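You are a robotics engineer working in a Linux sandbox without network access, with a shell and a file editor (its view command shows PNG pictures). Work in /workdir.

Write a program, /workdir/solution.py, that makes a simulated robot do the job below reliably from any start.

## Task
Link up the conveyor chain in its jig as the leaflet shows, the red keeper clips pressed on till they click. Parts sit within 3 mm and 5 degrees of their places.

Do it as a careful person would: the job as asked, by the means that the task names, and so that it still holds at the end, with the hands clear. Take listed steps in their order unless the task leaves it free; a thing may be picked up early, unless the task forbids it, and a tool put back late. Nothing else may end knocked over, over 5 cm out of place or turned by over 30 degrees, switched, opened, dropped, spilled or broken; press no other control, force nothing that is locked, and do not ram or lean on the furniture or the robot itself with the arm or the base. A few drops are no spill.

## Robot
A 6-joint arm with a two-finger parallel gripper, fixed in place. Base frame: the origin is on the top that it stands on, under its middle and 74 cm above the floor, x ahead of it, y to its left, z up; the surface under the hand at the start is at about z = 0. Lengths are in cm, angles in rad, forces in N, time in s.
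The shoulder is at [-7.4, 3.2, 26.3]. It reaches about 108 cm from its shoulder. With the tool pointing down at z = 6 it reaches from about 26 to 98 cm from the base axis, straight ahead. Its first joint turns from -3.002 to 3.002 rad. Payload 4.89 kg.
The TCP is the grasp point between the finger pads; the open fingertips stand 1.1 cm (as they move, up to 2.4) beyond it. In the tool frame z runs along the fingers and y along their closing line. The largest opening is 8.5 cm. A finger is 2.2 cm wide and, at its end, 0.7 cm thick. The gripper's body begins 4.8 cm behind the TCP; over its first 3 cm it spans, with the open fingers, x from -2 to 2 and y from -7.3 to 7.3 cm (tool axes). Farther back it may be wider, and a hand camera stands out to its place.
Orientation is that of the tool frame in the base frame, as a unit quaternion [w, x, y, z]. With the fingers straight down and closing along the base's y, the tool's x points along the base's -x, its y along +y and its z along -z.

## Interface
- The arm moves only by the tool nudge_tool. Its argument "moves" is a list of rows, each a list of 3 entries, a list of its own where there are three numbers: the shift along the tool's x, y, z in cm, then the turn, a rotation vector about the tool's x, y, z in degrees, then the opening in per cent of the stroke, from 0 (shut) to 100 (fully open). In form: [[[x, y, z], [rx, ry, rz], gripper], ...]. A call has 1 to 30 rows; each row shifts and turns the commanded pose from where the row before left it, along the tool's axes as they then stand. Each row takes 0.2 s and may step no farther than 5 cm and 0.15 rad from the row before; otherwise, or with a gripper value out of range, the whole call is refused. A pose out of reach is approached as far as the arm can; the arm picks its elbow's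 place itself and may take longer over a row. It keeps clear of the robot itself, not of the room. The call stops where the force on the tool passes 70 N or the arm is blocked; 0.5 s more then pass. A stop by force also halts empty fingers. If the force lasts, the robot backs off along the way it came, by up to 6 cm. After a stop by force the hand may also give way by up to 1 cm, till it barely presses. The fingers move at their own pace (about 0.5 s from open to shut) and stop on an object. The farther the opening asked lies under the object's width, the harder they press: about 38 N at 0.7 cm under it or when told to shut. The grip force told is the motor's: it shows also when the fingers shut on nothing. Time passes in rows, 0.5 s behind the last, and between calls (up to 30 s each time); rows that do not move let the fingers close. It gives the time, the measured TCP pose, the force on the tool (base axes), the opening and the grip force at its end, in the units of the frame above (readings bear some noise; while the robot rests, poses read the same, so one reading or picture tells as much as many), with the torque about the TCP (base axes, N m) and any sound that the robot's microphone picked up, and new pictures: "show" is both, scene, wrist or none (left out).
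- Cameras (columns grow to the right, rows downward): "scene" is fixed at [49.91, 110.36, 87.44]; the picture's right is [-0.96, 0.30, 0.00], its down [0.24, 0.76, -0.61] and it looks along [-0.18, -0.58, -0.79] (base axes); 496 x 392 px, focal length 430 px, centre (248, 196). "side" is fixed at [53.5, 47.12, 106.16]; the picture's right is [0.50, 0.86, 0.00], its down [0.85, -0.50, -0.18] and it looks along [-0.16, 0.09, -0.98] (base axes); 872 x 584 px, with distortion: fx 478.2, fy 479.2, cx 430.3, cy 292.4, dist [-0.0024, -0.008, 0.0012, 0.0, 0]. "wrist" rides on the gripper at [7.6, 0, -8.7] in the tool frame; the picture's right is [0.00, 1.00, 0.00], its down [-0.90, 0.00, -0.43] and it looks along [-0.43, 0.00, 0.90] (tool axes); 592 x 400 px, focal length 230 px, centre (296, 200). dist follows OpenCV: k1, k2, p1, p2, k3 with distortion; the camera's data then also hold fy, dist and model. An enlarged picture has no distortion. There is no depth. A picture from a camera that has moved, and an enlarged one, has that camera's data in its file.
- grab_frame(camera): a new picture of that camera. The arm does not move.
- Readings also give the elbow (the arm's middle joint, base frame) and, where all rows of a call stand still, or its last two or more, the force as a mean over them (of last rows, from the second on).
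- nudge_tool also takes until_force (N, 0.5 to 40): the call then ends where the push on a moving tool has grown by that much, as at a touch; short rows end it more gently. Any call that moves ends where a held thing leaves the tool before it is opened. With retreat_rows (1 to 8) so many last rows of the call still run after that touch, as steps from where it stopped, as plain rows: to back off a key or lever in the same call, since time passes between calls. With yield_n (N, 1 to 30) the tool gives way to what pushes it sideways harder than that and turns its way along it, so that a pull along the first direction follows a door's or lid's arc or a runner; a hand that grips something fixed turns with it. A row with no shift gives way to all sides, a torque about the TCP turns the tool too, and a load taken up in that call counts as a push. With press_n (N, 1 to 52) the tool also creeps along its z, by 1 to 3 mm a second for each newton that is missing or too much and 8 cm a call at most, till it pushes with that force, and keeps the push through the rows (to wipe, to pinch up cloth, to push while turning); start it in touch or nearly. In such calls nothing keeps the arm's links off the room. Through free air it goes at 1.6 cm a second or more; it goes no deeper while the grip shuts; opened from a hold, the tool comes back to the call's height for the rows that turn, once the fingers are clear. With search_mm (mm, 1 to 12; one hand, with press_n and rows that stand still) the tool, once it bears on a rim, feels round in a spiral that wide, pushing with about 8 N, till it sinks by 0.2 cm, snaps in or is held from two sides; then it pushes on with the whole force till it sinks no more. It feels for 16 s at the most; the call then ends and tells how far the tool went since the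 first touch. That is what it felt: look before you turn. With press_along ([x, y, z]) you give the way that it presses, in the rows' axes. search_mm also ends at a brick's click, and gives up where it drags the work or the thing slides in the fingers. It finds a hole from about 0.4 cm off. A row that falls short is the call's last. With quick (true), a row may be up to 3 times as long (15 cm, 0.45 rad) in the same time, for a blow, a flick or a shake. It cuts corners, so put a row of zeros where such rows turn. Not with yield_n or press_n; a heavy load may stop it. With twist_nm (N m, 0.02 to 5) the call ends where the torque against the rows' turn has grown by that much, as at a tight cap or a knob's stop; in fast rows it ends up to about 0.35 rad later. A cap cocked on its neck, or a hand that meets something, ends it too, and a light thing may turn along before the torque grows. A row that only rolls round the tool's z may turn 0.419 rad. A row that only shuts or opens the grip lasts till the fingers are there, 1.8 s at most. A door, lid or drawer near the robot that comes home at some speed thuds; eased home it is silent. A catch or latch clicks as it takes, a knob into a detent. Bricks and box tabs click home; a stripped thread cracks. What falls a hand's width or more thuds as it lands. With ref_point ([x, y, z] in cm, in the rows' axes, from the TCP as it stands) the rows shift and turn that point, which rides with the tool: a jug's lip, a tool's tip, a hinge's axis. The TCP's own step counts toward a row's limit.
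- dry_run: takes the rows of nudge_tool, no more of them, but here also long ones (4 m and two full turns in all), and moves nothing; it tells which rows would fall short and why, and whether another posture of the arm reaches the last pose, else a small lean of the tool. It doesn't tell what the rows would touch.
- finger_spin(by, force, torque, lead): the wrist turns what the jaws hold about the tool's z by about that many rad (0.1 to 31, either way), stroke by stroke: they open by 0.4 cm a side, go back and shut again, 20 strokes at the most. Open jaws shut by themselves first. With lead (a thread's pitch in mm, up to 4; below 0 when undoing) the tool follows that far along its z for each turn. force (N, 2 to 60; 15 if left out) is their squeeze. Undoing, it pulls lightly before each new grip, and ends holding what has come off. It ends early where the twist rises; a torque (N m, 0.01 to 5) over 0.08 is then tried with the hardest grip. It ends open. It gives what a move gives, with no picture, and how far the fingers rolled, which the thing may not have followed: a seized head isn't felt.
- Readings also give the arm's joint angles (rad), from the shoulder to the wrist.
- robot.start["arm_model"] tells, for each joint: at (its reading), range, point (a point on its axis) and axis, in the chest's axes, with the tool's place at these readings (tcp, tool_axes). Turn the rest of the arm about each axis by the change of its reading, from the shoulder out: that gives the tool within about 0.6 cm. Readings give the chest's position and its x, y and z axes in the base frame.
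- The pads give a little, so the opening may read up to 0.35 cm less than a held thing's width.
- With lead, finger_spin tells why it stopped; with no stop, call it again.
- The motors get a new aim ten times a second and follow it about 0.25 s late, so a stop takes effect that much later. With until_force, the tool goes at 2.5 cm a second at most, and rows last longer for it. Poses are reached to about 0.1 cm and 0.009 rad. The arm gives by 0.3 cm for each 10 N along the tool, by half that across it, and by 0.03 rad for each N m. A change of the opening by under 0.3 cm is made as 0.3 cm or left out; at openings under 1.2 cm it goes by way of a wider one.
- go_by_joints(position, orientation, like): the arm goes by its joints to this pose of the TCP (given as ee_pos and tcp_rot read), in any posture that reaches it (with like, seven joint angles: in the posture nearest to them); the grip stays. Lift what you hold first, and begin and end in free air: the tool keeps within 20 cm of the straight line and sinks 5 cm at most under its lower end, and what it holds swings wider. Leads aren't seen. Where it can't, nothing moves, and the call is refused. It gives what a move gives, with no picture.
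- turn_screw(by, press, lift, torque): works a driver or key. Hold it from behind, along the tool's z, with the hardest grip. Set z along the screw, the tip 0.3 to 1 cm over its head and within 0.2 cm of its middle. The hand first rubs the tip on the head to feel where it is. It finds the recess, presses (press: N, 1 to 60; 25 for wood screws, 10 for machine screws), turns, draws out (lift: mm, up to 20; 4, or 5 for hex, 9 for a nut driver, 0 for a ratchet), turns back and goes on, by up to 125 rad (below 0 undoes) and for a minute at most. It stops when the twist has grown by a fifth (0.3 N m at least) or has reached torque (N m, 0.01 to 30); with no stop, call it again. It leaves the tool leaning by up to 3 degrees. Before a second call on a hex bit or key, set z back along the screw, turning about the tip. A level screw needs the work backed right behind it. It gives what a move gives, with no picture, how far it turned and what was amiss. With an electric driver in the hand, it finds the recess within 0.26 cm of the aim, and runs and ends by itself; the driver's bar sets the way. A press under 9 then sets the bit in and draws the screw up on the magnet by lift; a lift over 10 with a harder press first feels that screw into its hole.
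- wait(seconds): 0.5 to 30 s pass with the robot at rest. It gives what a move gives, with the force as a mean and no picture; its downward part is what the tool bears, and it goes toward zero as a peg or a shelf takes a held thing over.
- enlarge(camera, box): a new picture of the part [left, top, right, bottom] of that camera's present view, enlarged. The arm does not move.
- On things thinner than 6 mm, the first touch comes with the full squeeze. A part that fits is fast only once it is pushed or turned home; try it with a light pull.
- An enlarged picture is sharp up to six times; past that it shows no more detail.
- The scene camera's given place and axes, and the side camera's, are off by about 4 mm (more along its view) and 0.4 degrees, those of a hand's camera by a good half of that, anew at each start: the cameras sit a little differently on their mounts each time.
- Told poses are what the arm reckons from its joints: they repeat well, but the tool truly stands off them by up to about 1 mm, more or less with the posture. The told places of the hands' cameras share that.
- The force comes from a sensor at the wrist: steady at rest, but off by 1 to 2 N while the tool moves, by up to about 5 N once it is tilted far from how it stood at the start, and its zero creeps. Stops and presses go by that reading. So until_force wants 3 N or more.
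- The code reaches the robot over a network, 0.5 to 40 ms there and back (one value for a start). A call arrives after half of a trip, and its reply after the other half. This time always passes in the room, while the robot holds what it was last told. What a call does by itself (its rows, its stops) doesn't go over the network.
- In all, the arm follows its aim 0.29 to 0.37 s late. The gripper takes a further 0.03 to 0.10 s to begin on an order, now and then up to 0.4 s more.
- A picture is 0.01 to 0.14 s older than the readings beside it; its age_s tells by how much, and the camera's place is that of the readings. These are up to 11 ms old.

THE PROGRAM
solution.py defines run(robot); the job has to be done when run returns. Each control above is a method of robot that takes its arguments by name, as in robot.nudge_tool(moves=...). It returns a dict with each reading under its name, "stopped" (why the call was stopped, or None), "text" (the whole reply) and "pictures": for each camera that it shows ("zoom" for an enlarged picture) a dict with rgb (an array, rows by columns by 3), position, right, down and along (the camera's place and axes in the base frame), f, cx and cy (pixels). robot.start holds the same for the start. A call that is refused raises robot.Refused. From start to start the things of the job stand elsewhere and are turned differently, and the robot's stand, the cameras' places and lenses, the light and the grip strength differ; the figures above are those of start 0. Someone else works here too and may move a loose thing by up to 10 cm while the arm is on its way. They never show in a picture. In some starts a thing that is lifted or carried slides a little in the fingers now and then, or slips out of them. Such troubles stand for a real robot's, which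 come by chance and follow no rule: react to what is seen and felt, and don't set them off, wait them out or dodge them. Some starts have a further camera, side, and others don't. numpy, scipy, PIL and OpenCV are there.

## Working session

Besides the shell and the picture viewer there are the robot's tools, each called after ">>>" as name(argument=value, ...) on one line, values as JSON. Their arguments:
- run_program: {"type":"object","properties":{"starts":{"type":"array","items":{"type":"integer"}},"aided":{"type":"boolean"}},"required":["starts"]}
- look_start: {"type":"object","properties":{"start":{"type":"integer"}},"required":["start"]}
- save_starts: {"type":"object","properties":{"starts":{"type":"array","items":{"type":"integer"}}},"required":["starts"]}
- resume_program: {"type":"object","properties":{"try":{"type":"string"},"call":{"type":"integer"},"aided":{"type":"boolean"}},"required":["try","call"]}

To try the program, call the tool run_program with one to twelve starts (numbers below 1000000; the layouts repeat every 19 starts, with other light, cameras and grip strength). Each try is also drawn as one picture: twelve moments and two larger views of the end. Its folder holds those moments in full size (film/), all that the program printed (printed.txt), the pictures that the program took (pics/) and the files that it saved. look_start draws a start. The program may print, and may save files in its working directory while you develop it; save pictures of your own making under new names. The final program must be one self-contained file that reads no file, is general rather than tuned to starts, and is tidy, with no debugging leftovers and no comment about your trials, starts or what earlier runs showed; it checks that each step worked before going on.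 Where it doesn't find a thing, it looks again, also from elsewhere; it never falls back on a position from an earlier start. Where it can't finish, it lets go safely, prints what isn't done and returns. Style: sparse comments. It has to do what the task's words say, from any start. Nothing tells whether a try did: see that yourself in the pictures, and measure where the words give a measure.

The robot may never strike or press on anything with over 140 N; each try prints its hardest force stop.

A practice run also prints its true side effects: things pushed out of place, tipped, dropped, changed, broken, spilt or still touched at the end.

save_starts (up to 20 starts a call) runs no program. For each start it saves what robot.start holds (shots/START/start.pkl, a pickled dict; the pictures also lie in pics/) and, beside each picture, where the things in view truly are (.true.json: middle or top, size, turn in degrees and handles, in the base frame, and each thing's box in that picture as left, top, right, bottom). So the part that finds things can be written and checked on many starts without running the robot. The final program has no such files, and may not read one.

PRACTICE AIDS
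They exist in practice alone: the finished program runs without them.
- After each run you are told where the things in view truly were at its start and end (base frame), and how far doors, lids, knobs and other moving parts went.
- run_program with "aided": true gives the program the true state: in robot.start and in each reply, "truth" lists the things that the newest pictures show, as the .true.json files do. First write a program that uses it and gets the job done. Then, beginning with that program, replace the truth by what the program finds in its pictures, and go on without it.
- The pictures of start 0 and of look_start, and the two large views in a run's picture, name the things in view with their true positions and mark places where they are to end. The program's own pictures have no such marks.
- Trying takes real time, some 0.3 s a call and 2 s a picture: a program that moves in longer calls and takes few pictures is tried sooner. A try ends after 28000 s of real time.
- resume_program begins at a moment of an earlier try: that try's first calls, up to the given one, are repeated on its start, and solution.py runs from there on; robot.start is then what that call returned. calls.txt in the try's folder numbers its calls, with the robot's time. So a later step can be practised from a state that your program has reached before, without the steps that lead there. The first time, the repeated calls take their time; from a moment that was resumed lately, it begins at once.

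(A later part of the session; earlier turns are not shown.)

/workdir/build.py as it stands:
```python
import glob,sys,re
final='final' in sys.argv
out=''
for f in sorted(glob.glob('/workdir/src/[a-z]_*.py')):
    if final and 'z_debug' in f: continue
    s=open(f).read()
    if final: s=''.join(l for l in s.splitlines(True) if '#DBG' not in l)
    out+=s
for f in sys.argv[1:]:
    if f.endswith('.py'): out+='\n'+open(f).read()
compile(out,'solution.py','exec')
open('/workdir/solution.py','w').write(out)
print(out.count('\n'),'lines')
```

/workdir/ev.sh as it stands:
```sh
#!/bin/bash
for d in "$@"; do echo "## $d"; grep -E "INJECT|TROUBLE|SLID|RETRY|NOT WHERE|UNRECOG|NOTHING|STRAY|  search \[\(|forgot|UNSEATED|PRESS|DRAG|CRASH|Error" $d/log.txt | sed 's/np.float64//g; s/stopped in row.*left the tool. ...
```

>>> run_program(starts=[212,213,214,215,216,217,218,219,220,221,222,223])

```text
start 212: the program ran to its end; ended at 682 s after 435 calls; force stops 0; side effects: none; picture: runs/036_start212/film.png
truly, at the start (base frame, cm): wide pin link middle [34.7, 3.9, 2.1], turned 145.0 degrees; wide side plate middle [34.3, 28.7, 1.4], turned 45.0 degrees; narrow pin link middle [21.2, 24.4, 2.1], turned 57.0 degrees; narrow side plate middle [41.8, 35.5, 1.4], turned 49.0 degrees; wide pin link middle [27.4, 17.4, 2.1], turned 159.0 degrees; wide side plate middle [49.1, 43.5, 1.4], turned 45.0 degrees; black roller link middle [81.6, 46.6, 1.2], turned 20.0 degrees; black roller link middle [73.4, 28.1, 1.2], turned 18.0 degrees; black roller link middle [65.2, 58.5, 1.2], turned -168.0 degrees; black roller link middle [74.1, 40.2, 1.2], turned 159.0 degrees; yellow vee carrier middle [47.9, 2.0, 1.2], turned -62.0 degrees; yellow vee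 carrier middle [59.1, 49.5, 1.2], turned 36.0 degrees; red keeper clip middle [55.9, 13.9, 0.5], turned 124.0 degrees; red keeper clip middle [71.7, 50.1, 0.5], turned -143.0 degrees; red keeper clip middle [87.2, 38.5, 0.5], turned -143.0 degrees; leaflet middle [29.1, 51.1, 13.3], turned 45.0 degrees
truly, at the end (base frame, cm): wide pin link middle [43.2, 20.3, 2.9], turned 45.0 degrees; wide side plate middle [43.2, 20.3, 3.8], turned 45.0 degrees; narrow pin link middle [51.3, 26.5, 2.9], turned 45.0 degrees; narrow side plate middle [51.3, 26.6, 3.8], turned 45.0 degrees; wide pin link middle [57.6, 34.6, 2.9], turned 45.0 degrees; wide side plate middle [57.6, 34.6, 3.8], turned 45.0 degrees; black roller link middle [62.0, 37.3, 2.4], turned 45.0 degrees; black roller link middle [47.7, 22.9, 2.4], turned 45.0 degrees; black roller link middle [40.5, 15.8, 2.4], turned -135.0 degrees; black roller link middle [54.8, 30.1, 2.4], turned -135.0 degrees; yellow vee carrier middle [41.5, 22.0, 2.4], turned 45.0 degrees; yellow vee carrier middle [55.8, 36.3, 2.4], turned 45.0 degrees; red keeper clip middle [51.3, 26.5, 4.5], turned -135.0 degrees; red keeper clip middle [44.1, 19.4, 4.5], turned -135.0 degrees; red keeper clip middle [58.5, 33.7, 4.5], turned -135.0 degrees; leaflet middle [29.1, 51.1, 13.3], turned 45.0 degrees
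The chain is linked up and its three clips are on.

start 213: the program ran to its end; ended at 597 s after 343 calls; force stops 0; side effects: none; picture: runs/036_start213/film.png
truly, at the start (base frame, cm): wide pin link middle [37.2, -31.6, 2.1], turned -168.0 degrees; wide side plate middle [60.5, -2.5, 1.4], turned -45.0 degrees; narrow pin link middle [55.8, 18.2, 2.1], turned 1.0 degrees; narrow side plate middle [67.5, -10.6, 1.4], turned -46.0 degrees; wide pin link middle [46.5, 7.8, 2.1], turned 62.0 degrees; wide side plate middle [75.3, -17.3, 1.4], turned -45.0 degrees; black roller link middle [69.8, -41.5, 1.2], turned 106.0 degrees; black roller link middle [66.4, -52.2, 1.2], turned 174.0 degrees; black roller link middle [50.4, -27.9, 1.2], turned 96.0 degrees; black roller link middle [82.4, -37.4, 1.2], turned -121.0 degrees; yellow vee carrier middle [29.8, -18.7, 1.2], turned -39.0 degrees; yellow vee carrier middle [84.7, -26.6, 1.2], turned -170.0 degrees; red keeper clip middle [70.7, -3.7, 0.5], turned -63.0 degrees; red keeper clip middle [38.8, 2.5, 0.5], turned 8.0 degrees; red keeper clip middle [59.9, -36.6, 0.5], turned 84.0 degrees
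truly, at the end (base frame, cm): wide pin link middle [66.4, -25.8, 2.9], turned -45.0 degrees; wide side plate middle [52.1, -11.4, 3.8], turned -45.0 degrees; narrow pin link middle [58.4, -19.5, 2.9], turned 135.0 degrees; narrow side plate middle [58.3, -19.5, 3.8], turned 135.0 degrees; wide pin link middle [52.0, -11.4, 2.9], turned -45.0 degrees; wide side plate middle [66.4, -25.8, 3.8], turned -45.0 degrees; black roller link middle [62.0, -23.0, 2.4], turned 136.0 degrees; black roller link middle [69.1, -30.2, 2.4], turned 135.0 degrees; black roller link middle [54.7, -15.9, 2.4], turned -45.0 degrees; black roller link middle [47.6, -8.7, 2.4], turned -45.0 degrees; yellow vee carrier middle [53.8, -9.7, 2.4], turned -45.0 degrees; yellow vee carrier middle [68.2, -24.0, 2.4], turned -45.0 degrees; red keeper clip middle [65.6, -26.6, 4.5], turned -45.0 degrees; red keeper clip middle [51.2, -12.3, 4.5], turned -45.0 degrees; red keeper clip middle [58.4, -19.5, 4.5], turned 135.0 degrees; leaflet middle [83.0, 3.8, 13.3], turned -44.0 degrees
The chain is linked up and its three clips are on.

start 214: the program ran to its end; ended at 801 s after 444 calls; force stops 0; side effects: none; picture: runs/036_start214/film.png
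truly, at the start (base frame, cm): wide pin link middle [35.8, 50.4, 2.1], turned 169.0 degrees; wide side plate middle [8.1, 44.2, 1.4], turned 92.0 degrees; narrow pin link middle [32.7, 33.4, 2.1], turned 64.0 degrees; narrow side plate middle [10.2, 55.0, 1.4], turned 90.0 degrees; wide pin link middle [10.6, 22.3, 2.1], turned 170.0 degrees; wide side plate middle [9.0, 65.5, 1.4], turned 90.0 degrees; black roller link middle [8.7, 89.0, 1.2], turned 16.0 degrees; black roller link middle [26.5, 81.9, 1.2], turned -117.0 degrees; black roller link middle [3.1, 61.8, 1.2], turned -86.0 degrees; black roller link middle [29.1, 90.7, 1.2], turned -155.0 degrees; yellow vee carrier middle [10.2, 32.1, 1.2], turned 39.0 degrees; yellow vee carrier middle [4.1, 76.2, 1.2], turned 114.0 degrees; red keeper clip middle [33.0, 40.7, 0.5], turned -169.0 degrees; red keeper clip middle [47.4, 75.0, 0.5], turned 118.0 degrees; red keeper clip middle [33.8, 68.9, 0.5], turned 34.0 degrees; leaflet middle [-10.7, 55.5, 13.3], turned 92.0 degrees
truly, at the end (base frame, cm): wide pin link middle [21.3, 44.9, 2.9], turned 90.0 degrees; wide side plate middle [21.3, 44.9, 3.8], turned 90.0 degrees; narrow pin link middle [22.5, 55.0, 2.9], turned -90.0 degrees; narrow side plate middle [22.5, 55.0, 3.8], turned 90.0 degrees; wide pin link middle [21.3, 65.2, 2.9], turned 90.0 degrees; wide side plate middle [21.3, 65.1, 3.8], turned 90.0 degrees; black roller link middle [22.5, 49.9, 2.4], turned -90.0 degrees; black roller link middle [22.5, 60.1, 2.4], turned -90.0 degrees; black roller link middle [22.5, 39.8, 2.4], turned -90.0 degrees; black roller link middle [22.5, 70.2, 2.4], turned -90.0 degrees; yellow vee carrier middle [18.9, 44.9, 2.4], turned 90.0 degrees; yellow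 vee carrier middle [18.8, 65.1, 2.4], turned 90.0 degrees; red keeper clip middle [22.6, 44.9, 4.5], turned 90.0 degrees; red keeper clip middle [22.5, 65.2, 4.5], turned 90.0 degrees; red keeper clip middle [22.5, 55.0, 4.5], turned 90.0 degrees; leaflet middle [-10.7, 55.5, 13.3], turned 92.0 degrees
roller link: the grip missed
keeper clip: stopped in row 9: the held thing left the tool
The chain is linked up and its three clips are on.

start 215: the program ran to its end; ended at 632 s after 380 calls; force stops 0; side effects: none; picture: runs/036_start215/film.png
truly, at the start (base frame, cm): wide pin link middle [32.3, -30.9, 2.1], turned -92.0 degrees; wide side plate middle [44.5, 1.0, 1.4], turned 0.0 degrees; narrow pin link middle [38.1, -23.5, 2.1], turned -96.0 degrees; narrow side plate middle [53.5, 1.6, 1.4], turned 2.0 degrees; wide pin link middle [28.3, -7.8, 2.1], turned -119.0 degrees; wide side plate middle [65.5, 1.0, 1.4], turned 0.0 degrees; black roller link middle [80.0, -31.6, 1.2], turned -115.0 degrees; black roller link middle [77.4, -21.3, 1.2], turned -11.0 degrees; black roller link middle [88.4, -16.3, 1.2], turned 4.0 degrees; black roller link middle [86.3, -1.4, 1.2], turned -63.0 degrees; yellow vee carrier middle [32.4, 4.0, 1.2], turned -156.0 degrees; yellow vee carrier middle [85.2, 10.5, 1.2], turned 36.0 degrees; red keeper clip middle [65.3, -34.1, 0.5], turned 83.0 degrees; red keeper clip middle [74.5, 0.5, 0.5], turned 121.0 degrees; red keeper clip middle [47.3, -25.8, 0.5], turned 162.0 degrees; leaflet middle [51.4, 21.1, 13.3], turned 0.0 degrees
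truly, at the end (base frame, cm): wide pin link middle [44.8, -11.3, 2.9], turned 0.0 degrees; wide side plate middle [44.8, -11.3, 3.8], turned 0.0 degrees; narrow pin link middle [55.0, -12.5, 2.9], turned -180.0 degrees; narrow side plate middle [55.0, -12.5, 3.8], turned 0.0 degrees; wide pin link middle [65.2, -11.3, 2.9], turned 0.0 degrees; wide side plate middle [65.2, -11.3, 3.8], turned 0.0 degrees; black roller link middle [49.9, -12.5, 2.4], turned -179.0 degrees; black roller link middle [60.1, -12.5, 2.4], turned -1.0 degrees; black roller link middle [39.7, -12.5, 2.4], turned -1.0 degrees; black roller link middle [70.3, -12.5, 2.4], turned -180.0 degrees; yellow vee carrier middle [65.2, -8.9, 2.4], turned 0.0 degrees; yellow vee carrier middle [44.8, -8.9, 2.4], turned 0.0 degrees; red keeper clip middle [44.8, -12.6, 4.5], turned 180.0 degrees; red keeper clip middle [65.2, -12.5, 4.5], turned 180.0 degrees; red keeper clip middle [55.0, -12.5, 4.5], turned -180.0 degrees; leaflet middle [51.4, 21.1, 13.3], turned 0.0 degrees
The chain is linked up and its three clips are on.

start 216: the program ran to its end; ended at 732 s after 425 calls; force stops 0; side effects: none; picture: runs/036_start216/film.png
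truly, at the start (base frame, cm): wide pin link middle [42.7, 36.5, 2.1], turned 21.0 degrees; wide side plate middle [8.9, 44.6, 1.4], turned 85.0 degrees; narrow pin link middle [26.2, 27.4, 2.1], turned 102.0 degrees; narrow side plate middle [10.5, 54.7, 1.4], turned 90.0 degrees; wide pin link middle [9.4, 32.5, 2.1], turned 157.0 degrees; wide side plate middle [8.5, 65.5, 1.4], turned 81.0 degrees; black roller link middle [42.1, 84.2, 1.2], turned -96.0 degrees; black roller link middle [14.6, 81.0, 1.2], turned 42.0 degrees; black roller link middle [10.8, 93.2, 1.2], turned -8.0 degrees; black roller link middle [25.0, 90.3, 1.2], turned -65.0 degrees; yellow vee carrier middle [-5.0, 27.7, 1.2], turned -62.0 degrees; yellow vee carrier middle [34.1, 61.5, 1.2], turned -113.0 degrees; red keeper clip middle [31.3, 39.9, 0.5], turned 39.0 degrees; red keeper clip middle [31.9, 49.1, 0.5], turned 23.0 degrees; red keeper clip middle [49.0, 63.3, 0.5], turned -147.0 degrees
truly, at the end (base frame, cm): wide pin link middle [21.3, 65.2, 2.9], turned 90.0 degrees; wide side plate middle [21.3, 44.8, 3.8], turned 90.0 degrees; narrow pin link middle [22.6, 55.0, 2.9], turned 90.0 degrees; narrow side plate middle [22.6, 55.0, 3.8], turned 90.0 degrees; wide pin link middle [21.3, 44.8, 2.9], turned 90.0 degrees; wide side plate middle [21.3, 65.2, 3.8], turned 90.0 degrees; black roller link middle [22.6, 60.1, 2.4], turned -90.0 degrees; black roller link middle [22.6, 49.9, 2.4], turned 90.0 degrees; black roller link middle [22.5, 70.3, 2.4], turned -90.0 degrees; black roller link middle [22.5, 39.7, 2.4], turned -91.0 degrees; yellow vee carrier middle [18.9, 65.2, 2.4], turned 90.0 degrees; yellow vee carrier middle [18.9, 44.8, 2.4], turned 90.0 degrees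; red keeper clip middle [22.6, 44.8, 4.5], turned 90.0 degrees; red keeper clip middle [22.6, 55.0, 4.5], turned 90.0 degrees; red keeper clip middle [22.6, 65.2, 4.5], turned -90.0 degrees; leaflet middle [-9.9, 55.0, 13.3], turned 90.0 degrees
The chain is linked up and its three clips are on.

start 217: the program ran to its end; ended at 770 s after 421 calls; force stops 0; side effects: none; picture: runs/036_start217/film.png
truly, at the start (base frame, cm): wide pin link middle [42.0, 7.4, 2.1], turned 120.0 degrees; wide side plate middle [60.5, -2.5, 1.4], turned -45.0 degrees; narrow pin link middle [35.5, -0.9, 2.1], turned 12.0 degrees; narrow side plate middle [67.1, -8.5, 1.4], turned -43.0 degrees; wide pin link middle [50.3, 18.0, 2.1], turned 126.0 degrees; wide side plate middle [75.3, -17.3, 1.4], turned -45.0 degrees; black roller link middle [76.6, -55.2, 1.2], turned -131.0 degrees; black roller link middle [44.8, -37.0, 1.2], turned -143.0 degrees; black roller link middle [63.0, -49.9, 1.2], turned -127.0 degrees; black roller link middle [89.9, -35.0, 1.2], turned 10.0 degrees; yellow vee carrier middle [53.8, 5.7, 1.2], turned -43.0 degrees; yellow vee carrier middle [76.3, -43.2, 1.2], turned -40.0 degrees; red keeper clip middle [52.1, -30.1, 0.5], turned 128.0 degrees; red keeper clip middle [43.7, -22.1, 0.5], turned -47.0 degrees; red keeper clip middle [60.0, -43.7, 0.5], turned -98.0 degrees
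truly, at the end (base frame, cm): wide pin link middle [52.0, -11.4, 2.9], turned -45.0 degrees; wide side plate middle [52.0, -11.4, 3.8], turned -45.0 degrees; narrow pin link middle [58.4, -19.5, 2.9], turned 135.0 degrees; narrow side plate middle [58.3, -19.5, 3.8], turned 135.0 degrees; wide pin link middle [66.4, -25.8, 2.9], turned -45.0 degrees; wide side plate middle [66.4, -25.8, 3.8], turned -45.0 degrees; black roller link middle [69.1, -30.2, 2.4], turned -45.0 degrees; black roller link middle [54.7, -15.9, 2.4], turned -45.0 degrees; black roller link middle [61.9, -23.1, 2.4], turned -45.0 degrees; black roller link middle [47.6, -8.7, 2.4], turned -45.0 degrees; yellow vee carrier middle [53.7, -9.7, 2.4], turned -45.0 degrees; yellow vee carrier middle [68.1, -24.0, 2.4], turned -45.0 degrees; red keeper clip middle [58.4, -19.5, 4.5], turned 135.0 degrees; red keeper clip middle [51.2, -12.3, 4.5], turned -45.0 degrees; red keeper clip middle [65.5, -26.7, 4.5], turned -45.0 degrees; leaflet middle [80.7, 2.8, 13.3], turned -47.0 degrees
wide pin link: stopped in row 6: the held thing left the tool
wide pin link: stopped in row 6: the held thing left the tool
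narrow side plate: stopped in row 14: the held thing left the tool
The chain is linked up and its three clips are on.

start 218: the program ran to its end; ended at 675 s after 390 calls; force stops 0; side effects: none; picture: runs/036_start218/film.png
truly, at the start (base frame, cm): wide pin link middle [52.6, 3.2, 2.1], turned -61.0 degrees; wide side plate middle [60.5, -2.5, 1.4], turned -45.0 degrees; narrow pin link middle [40.6, -28.3, 2.1], turned -118.0 degrees; narrow side plate middle [66.4, -9.2, 1.4], turned -45.0 degrees; wide pin link middle [40.1, 4.1, 2.1], turned -119.0 degrees; wide side plate middle [73.9, -16.6, 1.4], turned -43.0 degrees; black roller link middle [48.7, -34.0, 1.2], turned -169.0 degrees; black roller link middle [68.3, -41.7, 1.2], turned 145.0 degrees; black roller link middle [81.8, -52.2, 1.2], turned -100.0 degrees; black roller link middle [86.4, -39.7, 1.2], turned -112.0 degrees; yellow vee carrier middle [48.8, 16.7, 1.2], turned -78.0 degrees; yellow vee carrier middle [93.1, -29.0, 1.2], turned -68.0 degrees; red keeper clip middle [47.8, -22.1, 0.5], turned 37.0 degrees; red keeper clip middle [31.6, -10.3, 0.5], turned -171.0 degrees; red keeper clip middle [82.2, -33.6, 0.5], turned -130.0 degrees
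truly, at the end (base frame, cm): wide pin link middle [52.0, -11.4, 2.9], turned -45.0 degrees; wide side plate middle [52.0, -11.4, 3.8], turned -45.0 degrees; narrow pin link middle [58.4, -19.5, 2.9], turned -45.0 degrees; narrow side plate middle [58.3, -19.4, 3.8], turned 135.0 degrees; wide pin link middle [66.4, -25.8, 2.9], turned -45.0 degrees; wide side plate middle [66.4, -25.8, 3.8], turned -45.0 degrees; black roller link middle [54.7, -15.9, 2.4], turned -45.0 degrees; black roller link middle [61.9, -23.1, 2.4], turned 135.0 degrees; black roller link middle [69.1, -30.2, 2.4], turned -45.0 degrees; black roller link middle [47.6, -8.7, 2.4], turned -45.0 degrees; yellow vee carrier middle [53.8, -9.7, 2.4], turned -45.0 degrees; yellow vee carrier middle [68.1, -24.0, 2.4], turned -45.0 degrees; red keeper clip middle [58.4, -19.5, 4.5], turned 135.0 degrees; red keeper clip middle [65.6, -26.7, 4.5], turned 135.0 degrees; red keeper clip middle [51.2, -12.3, 4.5], turned -45.0 degrees; leaflet middle [78.0, 1.9, 13.3], turned -45.0 degrees
The chain is linked up and its three clips are on.

start 219: the program ran to its end; ended at 624 s after 375 calls; force stops 0; side effects: none; picture: runs/036_start219/film.png
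truly, at the start (base frame, cm): wide pin link middle [2.3, 38.2, 2.1], turned -78.0 degrees; wide side plate middle [2.1, 61.3, 1.4], turned 40.0 degrees; narrow pin link middle [14.7, 39.0, 2.1], turned 92.0 degrees; narrow side plate middle [10.4, 68.0, 1.4], turned 54.0 degrees; wide pin link middle [-7.2, 43.7, 2.1], turned 72.0 degrees; wide side plate middle [17.6, 75.5, 1.4], turned 40.0 degrees; black roller link middle [47.9, 61.9, 1.2], turned 91.0 degrees; black roller link middle [53.4, 73.7, 1.2], turned 83.0 degrees; black roller link middle [40.2, 70.9, 1.2], turned -116.0 degrees; black roller link middle [35.2, 81.5, 1.2], turned -101.0 degrees; yellow vee carrier middle [-10.1, 52.8, 1.2], turned 62.0 degrees; yellow vee carrier middle [29.9, 91.1, 1.2], turned -59.0 degrees; red keeper clip middle [23.2, 51.7, 0.5], turned -20.0 degrees; red keeper clip middle [30.0, 47.4, 0.5], turned 76.0 degrees; red keeper clip middle [6.0, 70.9, 0.5], turned 48.0 degrees
truly, at the end (base frame, cm): wide pin link middle [11.4, 52.0, 2.9], turned 45.0 degrees; wide side plate middle [11.4, 52.0, 3.8], turned 45.0 degrees; narrow pin link middle [19.5, 58.3, 2.9], turned -135.0 degrees; narrow side plate middle [19.5, 58.4, 3.8], turned 45.0 degrees; wide pin link middle [25.8, 66.3, 2.9], turned 45.0 degrees; wide side plate middle [25.8, 66.3, 3.8], turned 45.0 degrees; black roller link middle [15.9, 54.8, 2.4], turned -135.0 degrees; black roller link middle [30.2, 69.1, 2.4], turned 46.0 degrees; black roller link middle [23.1, 61.9, 2.4], turned -136.0 degrees; black roller link middle [8.7, 47.6, 2.4], turned -135.0 degrees; yellow vee carrier middle [9.7, 53.7, 2.4], turned 45.0 degrees; yellow vee carrier middle [24.0, 68.1, 2.4], turned 45.0 degrees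; red keeper clip middle [19.5, 58.3, 4.5], turned 45.0 degrees; red keeper clip middle [12.3, 51.2, 4.5], turned 45.0 degrees; red keeper clip middle [26.7, 65.5, 4.5], turned 45.0 degrees; leaflet middle [-4.2, 80.7, 13.3], turned 46.0 degrees
The chain is linked up and its three clips are on.

start 220: the program ran to its end; ended at 554 s after 344 calls; force stops 0; side effects: none; picture: runs/036_start220/film.png
truly, at the start (base frame, cm): wide pin link middle [76.8, -12.6, 2.1], turned -75.0 degrees; wide side plate middle [65.5, -41.0, 1.4], turned -180.0 degrees; narrow pin link middle [87.7, -18.9, 2.1], turned 89.0 degrees; narrow side plate middle [55.1, -39.1, 1.4], turned -178.0 degrees; wide pin link middle [87.2, -28.1, 2.1], turned -177.0 degrees; wide side plate middle [44.4, -41.6, 1.4], turned 175.0 degrees; black roller link middle [19.1, -45.5, 1.2], turned -9.0 degrees; black roller link middle [49.7, -17.2, 1.2], turned 98.0 degrees; black roller link middle [35.7, 3.2, 1.2], turned -92.0 degrees; black roller link middle [29.9, -39.3, 1.2], turned -76.0 degrees; yellow vee carrier middle [85.6, -35.9, 1.2], turned 96.0 degrees; yellow vee carrier middle [24.0, -52.1, 1.2], turned 122.0 degrees; red keeper clip middle [78.1, -23.6, 0.5], turned 162.0 degrees; red keeper clip middle [56.7, -17.6, 0.5], turned -91.0 degrees; red keeper clip middle [67.7, -20.9, 0.5], turned -179.0 degrees
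truly, at the end (base frame, cm): wide pin link middle [44.9, -28.7, 2.9], turned -180.0 degrees; wide side plate middle [65.2, -28.7, 3.8], turned 180.0 degrees; narrow pin link middle [55.0, -27.5, 2.9], turned -180.0 degrees; narrow side plate middle [55.0, -27.6, 3.8], turned -180.0 degrees; wide pin link middle [65.2, -28.7, 2.9], turned -180.0 degrees; wide side plate middle [44.9, -28.7, 3.8], turned -180.0 degrees; black roller link middle [39.8, -27.5, 2.4], turned 0.0 degrees; black roller link middle [60.1, -27.5, 2.4], turned 0.0 degrees; black roller link middle [70.3, -27.5, 2.4], turned -180.0 degrees; black roller link middle [50.0, -27.5, 2.4], turned -1.0 degrees; yellow vee carrier middle [65.2, -31.2, 2.4], turned -180.0 degrees; yellow vee carrier middle [44.9, -31.2, 2.4], turned 180.0 degrees; red keeper clip middle [65.2, -27.5, 4.5], turned -180.0 degrees; red keeper clip middle [44.9, -27.5, 4.5], turned -180.0 degrees; red keeper clip middle [55.0, -27.5, 4.5], turned -180.0 degrees; leaflet middle [54.3, -56.9, 13.3], turned -177.0 degrees
The chain is linked up and its three clips are on.

start 221: the program ran to its end; ended at 699 s after 414 calls; force stops 0; side effects: none; picture: runs/036_start221/film.png
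truly, at the start (base frame, cm): wide pin link middle [38.9, -23.4, 2.1], turned -160.0 degrees; wide side plate middle [44.5, 1.0, 1.4], turned 0.0 degrees; narrow pin link middle [33.5, -36.2, 2.1], turned 176.0 degrees; narrow side plate middle [54.8, 0.1, 1.4], turned 2.0 degrees; wide pin link middle [27.3, -0.6, 2.1], turned 68.0 degrees; wide side plate middle [65.5, 1.0, 1.4], turned 0.0 degrees; black roller link middle [82.7, -8.0, 1.2], turned -30.0 degrees; black roller link middle [59.6, -28.7, 1.2], turned -67.0 degrees; black roller link middle [89.0, -28.6, 1.2], turned -105.0 degrees; black roller link middle [69.0, -42.1, 1.2], turned -135.0 degrees; yellow vee carrier middle [35.0, 4.5, 1.2], turned 0.0 degrees; yellow vee carrier middle [79.7, -28.2, 1.2], turned -94.0 degrees; red keeper clip middle [58.6, -19.3, 0.5], turned 65.0 degrees; red keeper clip middle [48.2, -23.2, 0.5], turned 54.0 degrees; red keeper clip middle [68.6, -29.2, 0.5], turned -28.0 degrees; leaflet middle [51.3, 18.6, 13.3], turned -1.0 degrees
truly, at the end (base frame, cm): wide pin link middle [44.9, -11.3, 2.9], turned 0.0 degrees; wide side plate middle [44.9, -11.3, 3.8], turned 0.0 degrees; narrow pin link middle [55.0, -12.6, 2.9], turned 0.0 degrees; narrow side plate middle [55.0, -12.6, 3.8], turned 0.0 degrees; wide pin link middle [65.2, -11.3, 2.9], turned 0.0 degrees; wide side plate middle [65.2, -11.3, 3.8], turned 0.0 degrees; black roller link middle [60.1, -12.5, 2.4], turned 0.0 degrees; black roller link middle [49.9, -12.6, 2.4], turned 0.0 degrees; black roller link middle [70.2, -12.6, 2.4], turned -180.0 degrees; black roller link middle [39.8, -12.5, 2.4], turned 180.0 degrees; yellow vee carrier middle [65.2, -8.8, 2.4], turned 0.0 degrees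; yellow vee carrier middle [44.9, -8.9, 2.4], turned 0.0 degrees; red keeper clip middle [55.0, -12.6, 4.5], turned 0.0 degrees; red keeper clip middle [44.9, -12.6, 4.5], turned 0.0 degrees; red keeper clip middle [65.2, -12.6, 4.5], turned 0.0 degrees; leaflet middle [51.3, 18.6, 13.3], turned -1.0 degrees
roller link: stopped in row 6: the held thing left the tool
narrow side plate: stopped in row 5: the held thing left the tool
The chain is linked up and its three clips are on.

start 222: the program ran to its end; ended at 769 s after 445 calls; force stops 0; side effects: none; picture: runs/036_start222/film.png
truly, at the start (base frame, cm): wide pin link middle [45.7, -44.7, 2.1], turned 22.0 degrees; wide side plate middle [44.2, -3.7, 1.4], turned -3.0 degrees; narrow pin link middle [35.2, 10.4, 2.1], turned -30.0 degrees; narrow side plate middle [55.1, -4.3, 1.4], turned 4.0 degrees; wide pin link middle [34.2, -5.0, 2.1], turned -130.0 degrees; wide side plate middle [65.5, -4.0, 1.4], turned 0.0 degrees; black roller link middle [80.9, -34.0, 1.2], turned -123.0 degrees; black roller link middle [72.6, 1.6, 1.2], turned 2.0 degrees; black roller link middle [84.5, -17.7, 1.2], turned 131.0 degrees; black roller link middle [78.2, -8.3, 1.2], turned 0.0 degrees; yellow vee carrier middle [23.2, -4.7, 1.2], turned 102.0 degrees; yellow vee carrier middle [89.0, -4.0, 1.2], turned 94.0 degrees; red keeper clip middle [66.3, -24.3, 0.5], turned 8.0 degrees; red keeper clip middle [43.6, -28.4, 0.5], turned -164.0 degrees; red keeper clip middle [59.6, -39.1, 0.5], turned 110.0 degrees; leaflet middle [64.8, 15.6, 13.3], turned 1.0 degrees
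truly, at the end (base frame, cm): wide pin link middle [44.8, -16.3, 2.9], turned 0.0 degrees; wide side plate middle [44.8, -16.3, 3.8], turned 0.0 degrees; narrow pin link middle [55.0, -17.6, 2.9], turned 0.0 degrees; narrow side plate middle [55.0, -17.6, 3.8], turned 0.0 degrees; wide pin link middle [65.2, -16.3, 2.9], turned 0.0 degrees; wide side plate middle [65.2, -16.3, 3.8], turned 0.0 degrees; black roller link middle [70.3, -17.5, 2.4], turned -180.0 degrees; black roller link middle [39.7, -17.5, 2.4], turned 0.0 degrees; black roller link middle [49.9, -17.6, 2.4], turned 0.0 degrees; black roller link middle [60.1, -17.5, 2.4], turned 0.0 degrees; yellow vee carrier middle [65.2, -13.9, 2.4], turned 0.0 degrees; yellow vee carrier middle [44.8, -13.9, 2.4], turned 0.0 degrees; red keeper clip middle [55.0, -17.6, 4.5], turned 0.0 degrees; red keeper clip middle [44.8, -17.6, 4.5], turned -180.0 degrees; red keeper clip middle [65.2, -17.5, 4.5], turned -180.0 degrees; leaflet middle [64.8, 15.6, 13.3], turned 1.0 degrees
narrow side plate: stopped in row 4: the held thing left the tool
The chain is linked up and its three clips are on.

start 223: the program ran to its end; ended at 863 s after 479 calls; force stops 0; side effects: none; picture: runs/036_start223/film.png
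truly, at the start (base frame, cm): wide pin link middle [35.6, -1.0, 2.1], turned -23.0 degrees; wide side plate middle [60.8, -1.8, 1.4], turned -53.0 degrees; narrow pin link middle [43.9, -32.5, 2.1], turned -112.0 degrees; narrow side plate middle [67.0, -10.7, 1.4], turned -45.0 degrees; wide pin link middle [42.4, 8.2, 2.1], turned -18.0 degrees; wide side plate middle [75.3, -17.3, 1.4], turned -45.0 degrees; black roller link middle [48.5, -49.7, 1.2], turned 95.0 degrees; black roller link middle [85.3, -35.7, 1.2], turned 124.0 degrees; black roller link middle [66.0, -46.7, 1.2], turned -99.0 degrees; black roller link middle [96.7, -35.7, 1.2], turned 117.0 degrees; yellow vee carrier middle [53.1, 9.3, 1.2], turned -46.0 degrees; yellow vee carrier middle [93.7, -25.3, 1.2], turned -175.0 degrees; red keeper clip middle [35.6, -24.9, 0.5], turned 134.0 degrees; red keeper clip middle [55.6, -43.1, 0.5], turned 166.0 degrees; red keeper clip middle [61.5, -35.4, 0.5], turned 78.0 degrees
truly, at the end (base frame, cm): wide pin link middle [52.1, -11.4, 2.9], turned -45.0 degrees; wide side plate middle [52.1, -11.4, 3.8], turned -45.0 degrees; narrow pin link middle [58.3, -19.5, 2.9], turned 135.0 degrees; narrow side plate middle [58.3, -19.5, 3.8], turned -45.0 degrees; wide pin link middle [66.3, -25.8, 2.9], turned -45.0 degrees; wide side plate middle [66.3, -25.8, 3.8], turned -45.0 degrees; black roller link middle [47.6, -8.7, 2.4], turned 135.0 degrees; black roller link middle [61.9, -23.1, 2.4], turned 135.0 degrees; black roller link middle [54.8, -15.9, 2.4], turned 134.0 degrees; black roller link middle [69.1, -30.2, 2.4], turned 136.0 degrees; yellow vee carrier middle [53.8, -9.7, 2.4], turned -45.0 degrees; yellow vee carrier middle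 [68.1, -24.1, 2.4], turned -45.0 degrees; red keeper clip middle [51.2, -12.3, 4.5], turned 135.0 degrees; red keeper clip middle [65.5, -26.7, 4.5], turned 135.0 degrees; red keeper clip middle [58.3, -19.5, 4.5], turned 135.0 degrees; leaflet middle [80.0, 5.2, 13.3], turned -45.0 degrees
wide pin link: stopped in row 9: the held thing left the tool
roller link: stopped in row 4: the held thing left the tool
wide side plate: stopped in row 5: the held thing left the tool
The chain is linked up and its three clips are on.
```

```bash
cd /workdir; W=170 ./ev.sh runs/036_start2{12,13,14,15,16,17,18,19,20,21,22,23}; cat exp5.py
```

```text
## runs/036_start212
## runs/036_start213
39 UNRECOGNISED wide pin link [ 37.209 -31.492 2.057]
39 forgot wide pin link [ 37.209 -31.492 2.057] ((0.03028132388918919), (69.6))
39 NOT WHERE IT WAS wide pin link [ 37.209 -31.492 2.057]
## runs/036_start214
80 TROUBLE roller link the grip missed hand [ 2.98 61.79 3. ] jig [ 6.825 19.447 3.012]
84 search [('roller link', (22.8))] [ 1.648 68.404 1.139] jig [13.44 20.769 1.151] tilt 0.125
265 TROUBLE keeper clip SLIP [25.43 43.87 9.09] jig [-11.131 -2.974 9.102]
269 search [('keeper clip', (12.0))] [27.25 43.218 0.855] jig [-11.786 -4.793 0.866] tilt 89.128
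270 pick keeper clip STRAY [27.25 43.218 0.855] 106.7 w 6.84 cost 6.534 lean 30.873 askew 120.0 slide [0. 0. 0.]
## runs/036_start215
166 SLID [ 0.231 -0.076 0.143] [-0.042 0.738 0.22 ] share 0.705
## runs/036_start216
11 UNRECOGNISED narrow pin link [26.295 27.412 2.112]
11 forgot narrow pin link [26.295 27.412 2.112] ((0.019626110324250604), (46.92))
11 NOT WHERE IT WAS narrow pin link [26.295 27.412 2.112]
42 search [('wide pin link', 0.0)]
## runs/036_start217
33 TROUBLE wide pin link SLIP [45.79 3.98 9.38] jig [-25.458 7.734 9.43 ]
37 search [('wide pin link', (30.0))] [43.56 5.58 2.03] jig [-28.166 7.288 2.08 ] tilt 0.241
59 TROUBLE wide pin link SLIP [51.18 18.6 9.43] jig [-31.985 21.883 9.48 ]
63 search [('wide pin link', (28.5))] [50.326 17.946 2.024] jig [-32.126 20.816 2.074] tilt 0.126
165 SLID [ 0.033 -0.059 -0.445] [ 0.057 -0.498 -0.058] share 0.682
180 TROUBLE narrow side plate SLIP [ 62.55 -14.49 9.36] jig [-0.546 6.525 9.41 ]
184 search [('narrow side plate', (16.5))] [ 63.648 -14.038 1.415] jig [-0.09 7.621 1.465] tilt 1.402
185 pick narrow side plate STRAY [ 63.648 -14.038 1.415] 70.336 w 2.29 cost 4.137 lean 1.402 askew 0.0 slide [0. 0. 0.]
## runs/036_start218
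## runs/036_start219
## runs/036_start220
## runs/036_start221
76 TROUBLE roller link SLIP [ 59.63 -28.7 9.43] jig [ 4.645 -16.181 9.453]
80 search [('roller link', (15.7))] [ 61.592 -27.913 1.439] jig [ 6.608 -15.395 1.462] tilt 89.748
81 pick roller link STRAY [ 61.592 -27.913 1.439] 113.227 w 7.92 cost 4.181 lean 45.252 askew 135.0 slide [0. 0. 0.]
103 SLID [ 0.015 0.057 -0.342] [-0.212 0.114 0.043] share 0.502
194 TROUBLE narrow side plate SLIP [54.78 0.14 8.86] jig [-0.187 12.662 8.883]
198 search [('narrow side plate', (18.4))] [54.801 0.151 1.42 ] jig [-0.166 12.673 1.443] tilt 0.354
## runs/036_start222
106 RETRY
108 SLID [-0.004 0.011 -0.263] [-0.09 0.029 -0.016] share 0.549
122 SLID [-0.106 0.082 -0.235] [-0.136 -0.175 -0.004] share 0.602
128 RETRY
205 TROUBLE narrow side plate SLIP [ 55.25 -14.76 8.98] jig [0.314 2.729 8.96 ]
209 search [('narrow side plate', (13.8))] [54.573 -8.318 0.267] jig [-0.362 9.171 0.247] tilt 3.902
## runs/036_start223
26 UNRECOGNISED wide pin link [42.373 8.204 2.034]
26 forgot wide pin link [42.373 8.204 2.034] ((0.013598724297599995), (64.56))
26 NOT WHERE IT WAS wide pin link [42.373 8.204 2.034]
49 TROUBLE wide pin link SLIP [ 47.05 -11.36 9.49] jig [-13.659 -2.276 9.506]
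53 search [('wide pin link', (21.0))] [42.246 -2.362 2.754] jig [-23.415 0.703 2.77 ] tilt 11.017
54 pick wide pin link STRAY [42.246 -2.362 2.754] -54.77 w 5.87 cost 2.076 lean 11.017 askew 0.0 slide [0. 0. 0.]
89 TROUBLE roller link SLIP [ 65.06 -39.86 9.52] jig [19.217 -9.742 9.536]
94 search [('roller link', (19.8))] [ 73.237 -46.507 1.46 ] jig [29.701 -8.676 1.476] tilt 89.967
95 pick roller link STRAY [ 73.237 -46.507 1.46 ] -155.013 w 7.92 cost 4.664 lean 29.976 askew 60.0 slide [0. 0. 0.]
112 search [('roller link', (24.5))] [ 49.566 -28.285 1.201] jig [ 0.072 -12.485 1.217] tilt 2.289
250 TROUBLE wide side plate SLIP [60.78 -1.82 8.67] jig [-10.672 14.174 8.686]
254 search [('wide side plate', (23.6))] [60.316 -2.199 1.417] jig [-10.733 13.578 1.433] tilt 0.252
_rng = np.random.default_rng()
_fit, _choose, _feel = Fitter.fit, Fitter.choose, Arm.feel
_once = set()
P_DROP, P_DRAG, P_SOFT = 0.33, 0.05, 0.25
def fit(self, step):
    arm = self.arm
    if STEPS.index(step) not in _once and _rng.random() < P_DROP:
        _once.add(STEPS.index(step))
        seat = self.seats(step, self.held.T)[0]
        for _ in range(20):
            d = _rng.normal(0, 1, 2) * _rng.choice([1.0, 3.0, 6.0])
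            T = pose(*d) @ raised(seat, TRAVEL_HEIGHT - step.seat) @ pose(yaw=_rng.normal(0, 0.5)) @ turned(np.r_[_rng.normal(0, .08, 2), 0])
            if self.go_to_any([raised(T, 0.5) @ inv(self.held.T)]): break
        dbg("INJECT drop", step.kind.name, step.pitches, "jig", apply(inv(self.bench.jig), T[:3, 3]))
        arm.set_opening(self.held_width + 1.2)
        arm.set_opening(0)
        raise Stuck("injected drop")
    return _fit(self, step)
def choose(self, step):
    if ("drag", STEPS.index(step)) not in _once and not any(p.stray for p in self.bench.loose) and step.kind not in PLATES:
        _once.add(("drag", STEPS.index(step)))
        if _rng.random() < P_DRAG:
            dbg("INJECT drag")
            return None
    return _choose(self, step)
def feel(self, H, force, step=0.15):
    if force == 28 and _rng.random() < P_SOFT:
        dbg("INJECT soft")
        return True
    return _feel(self, H, force, step)
Fitter.fit, Fitter.choose, Arm.feel = fit, choose, feel
```

```bash
cd /workdir && python build.py exp5.py
```

```text
1980 lines
```

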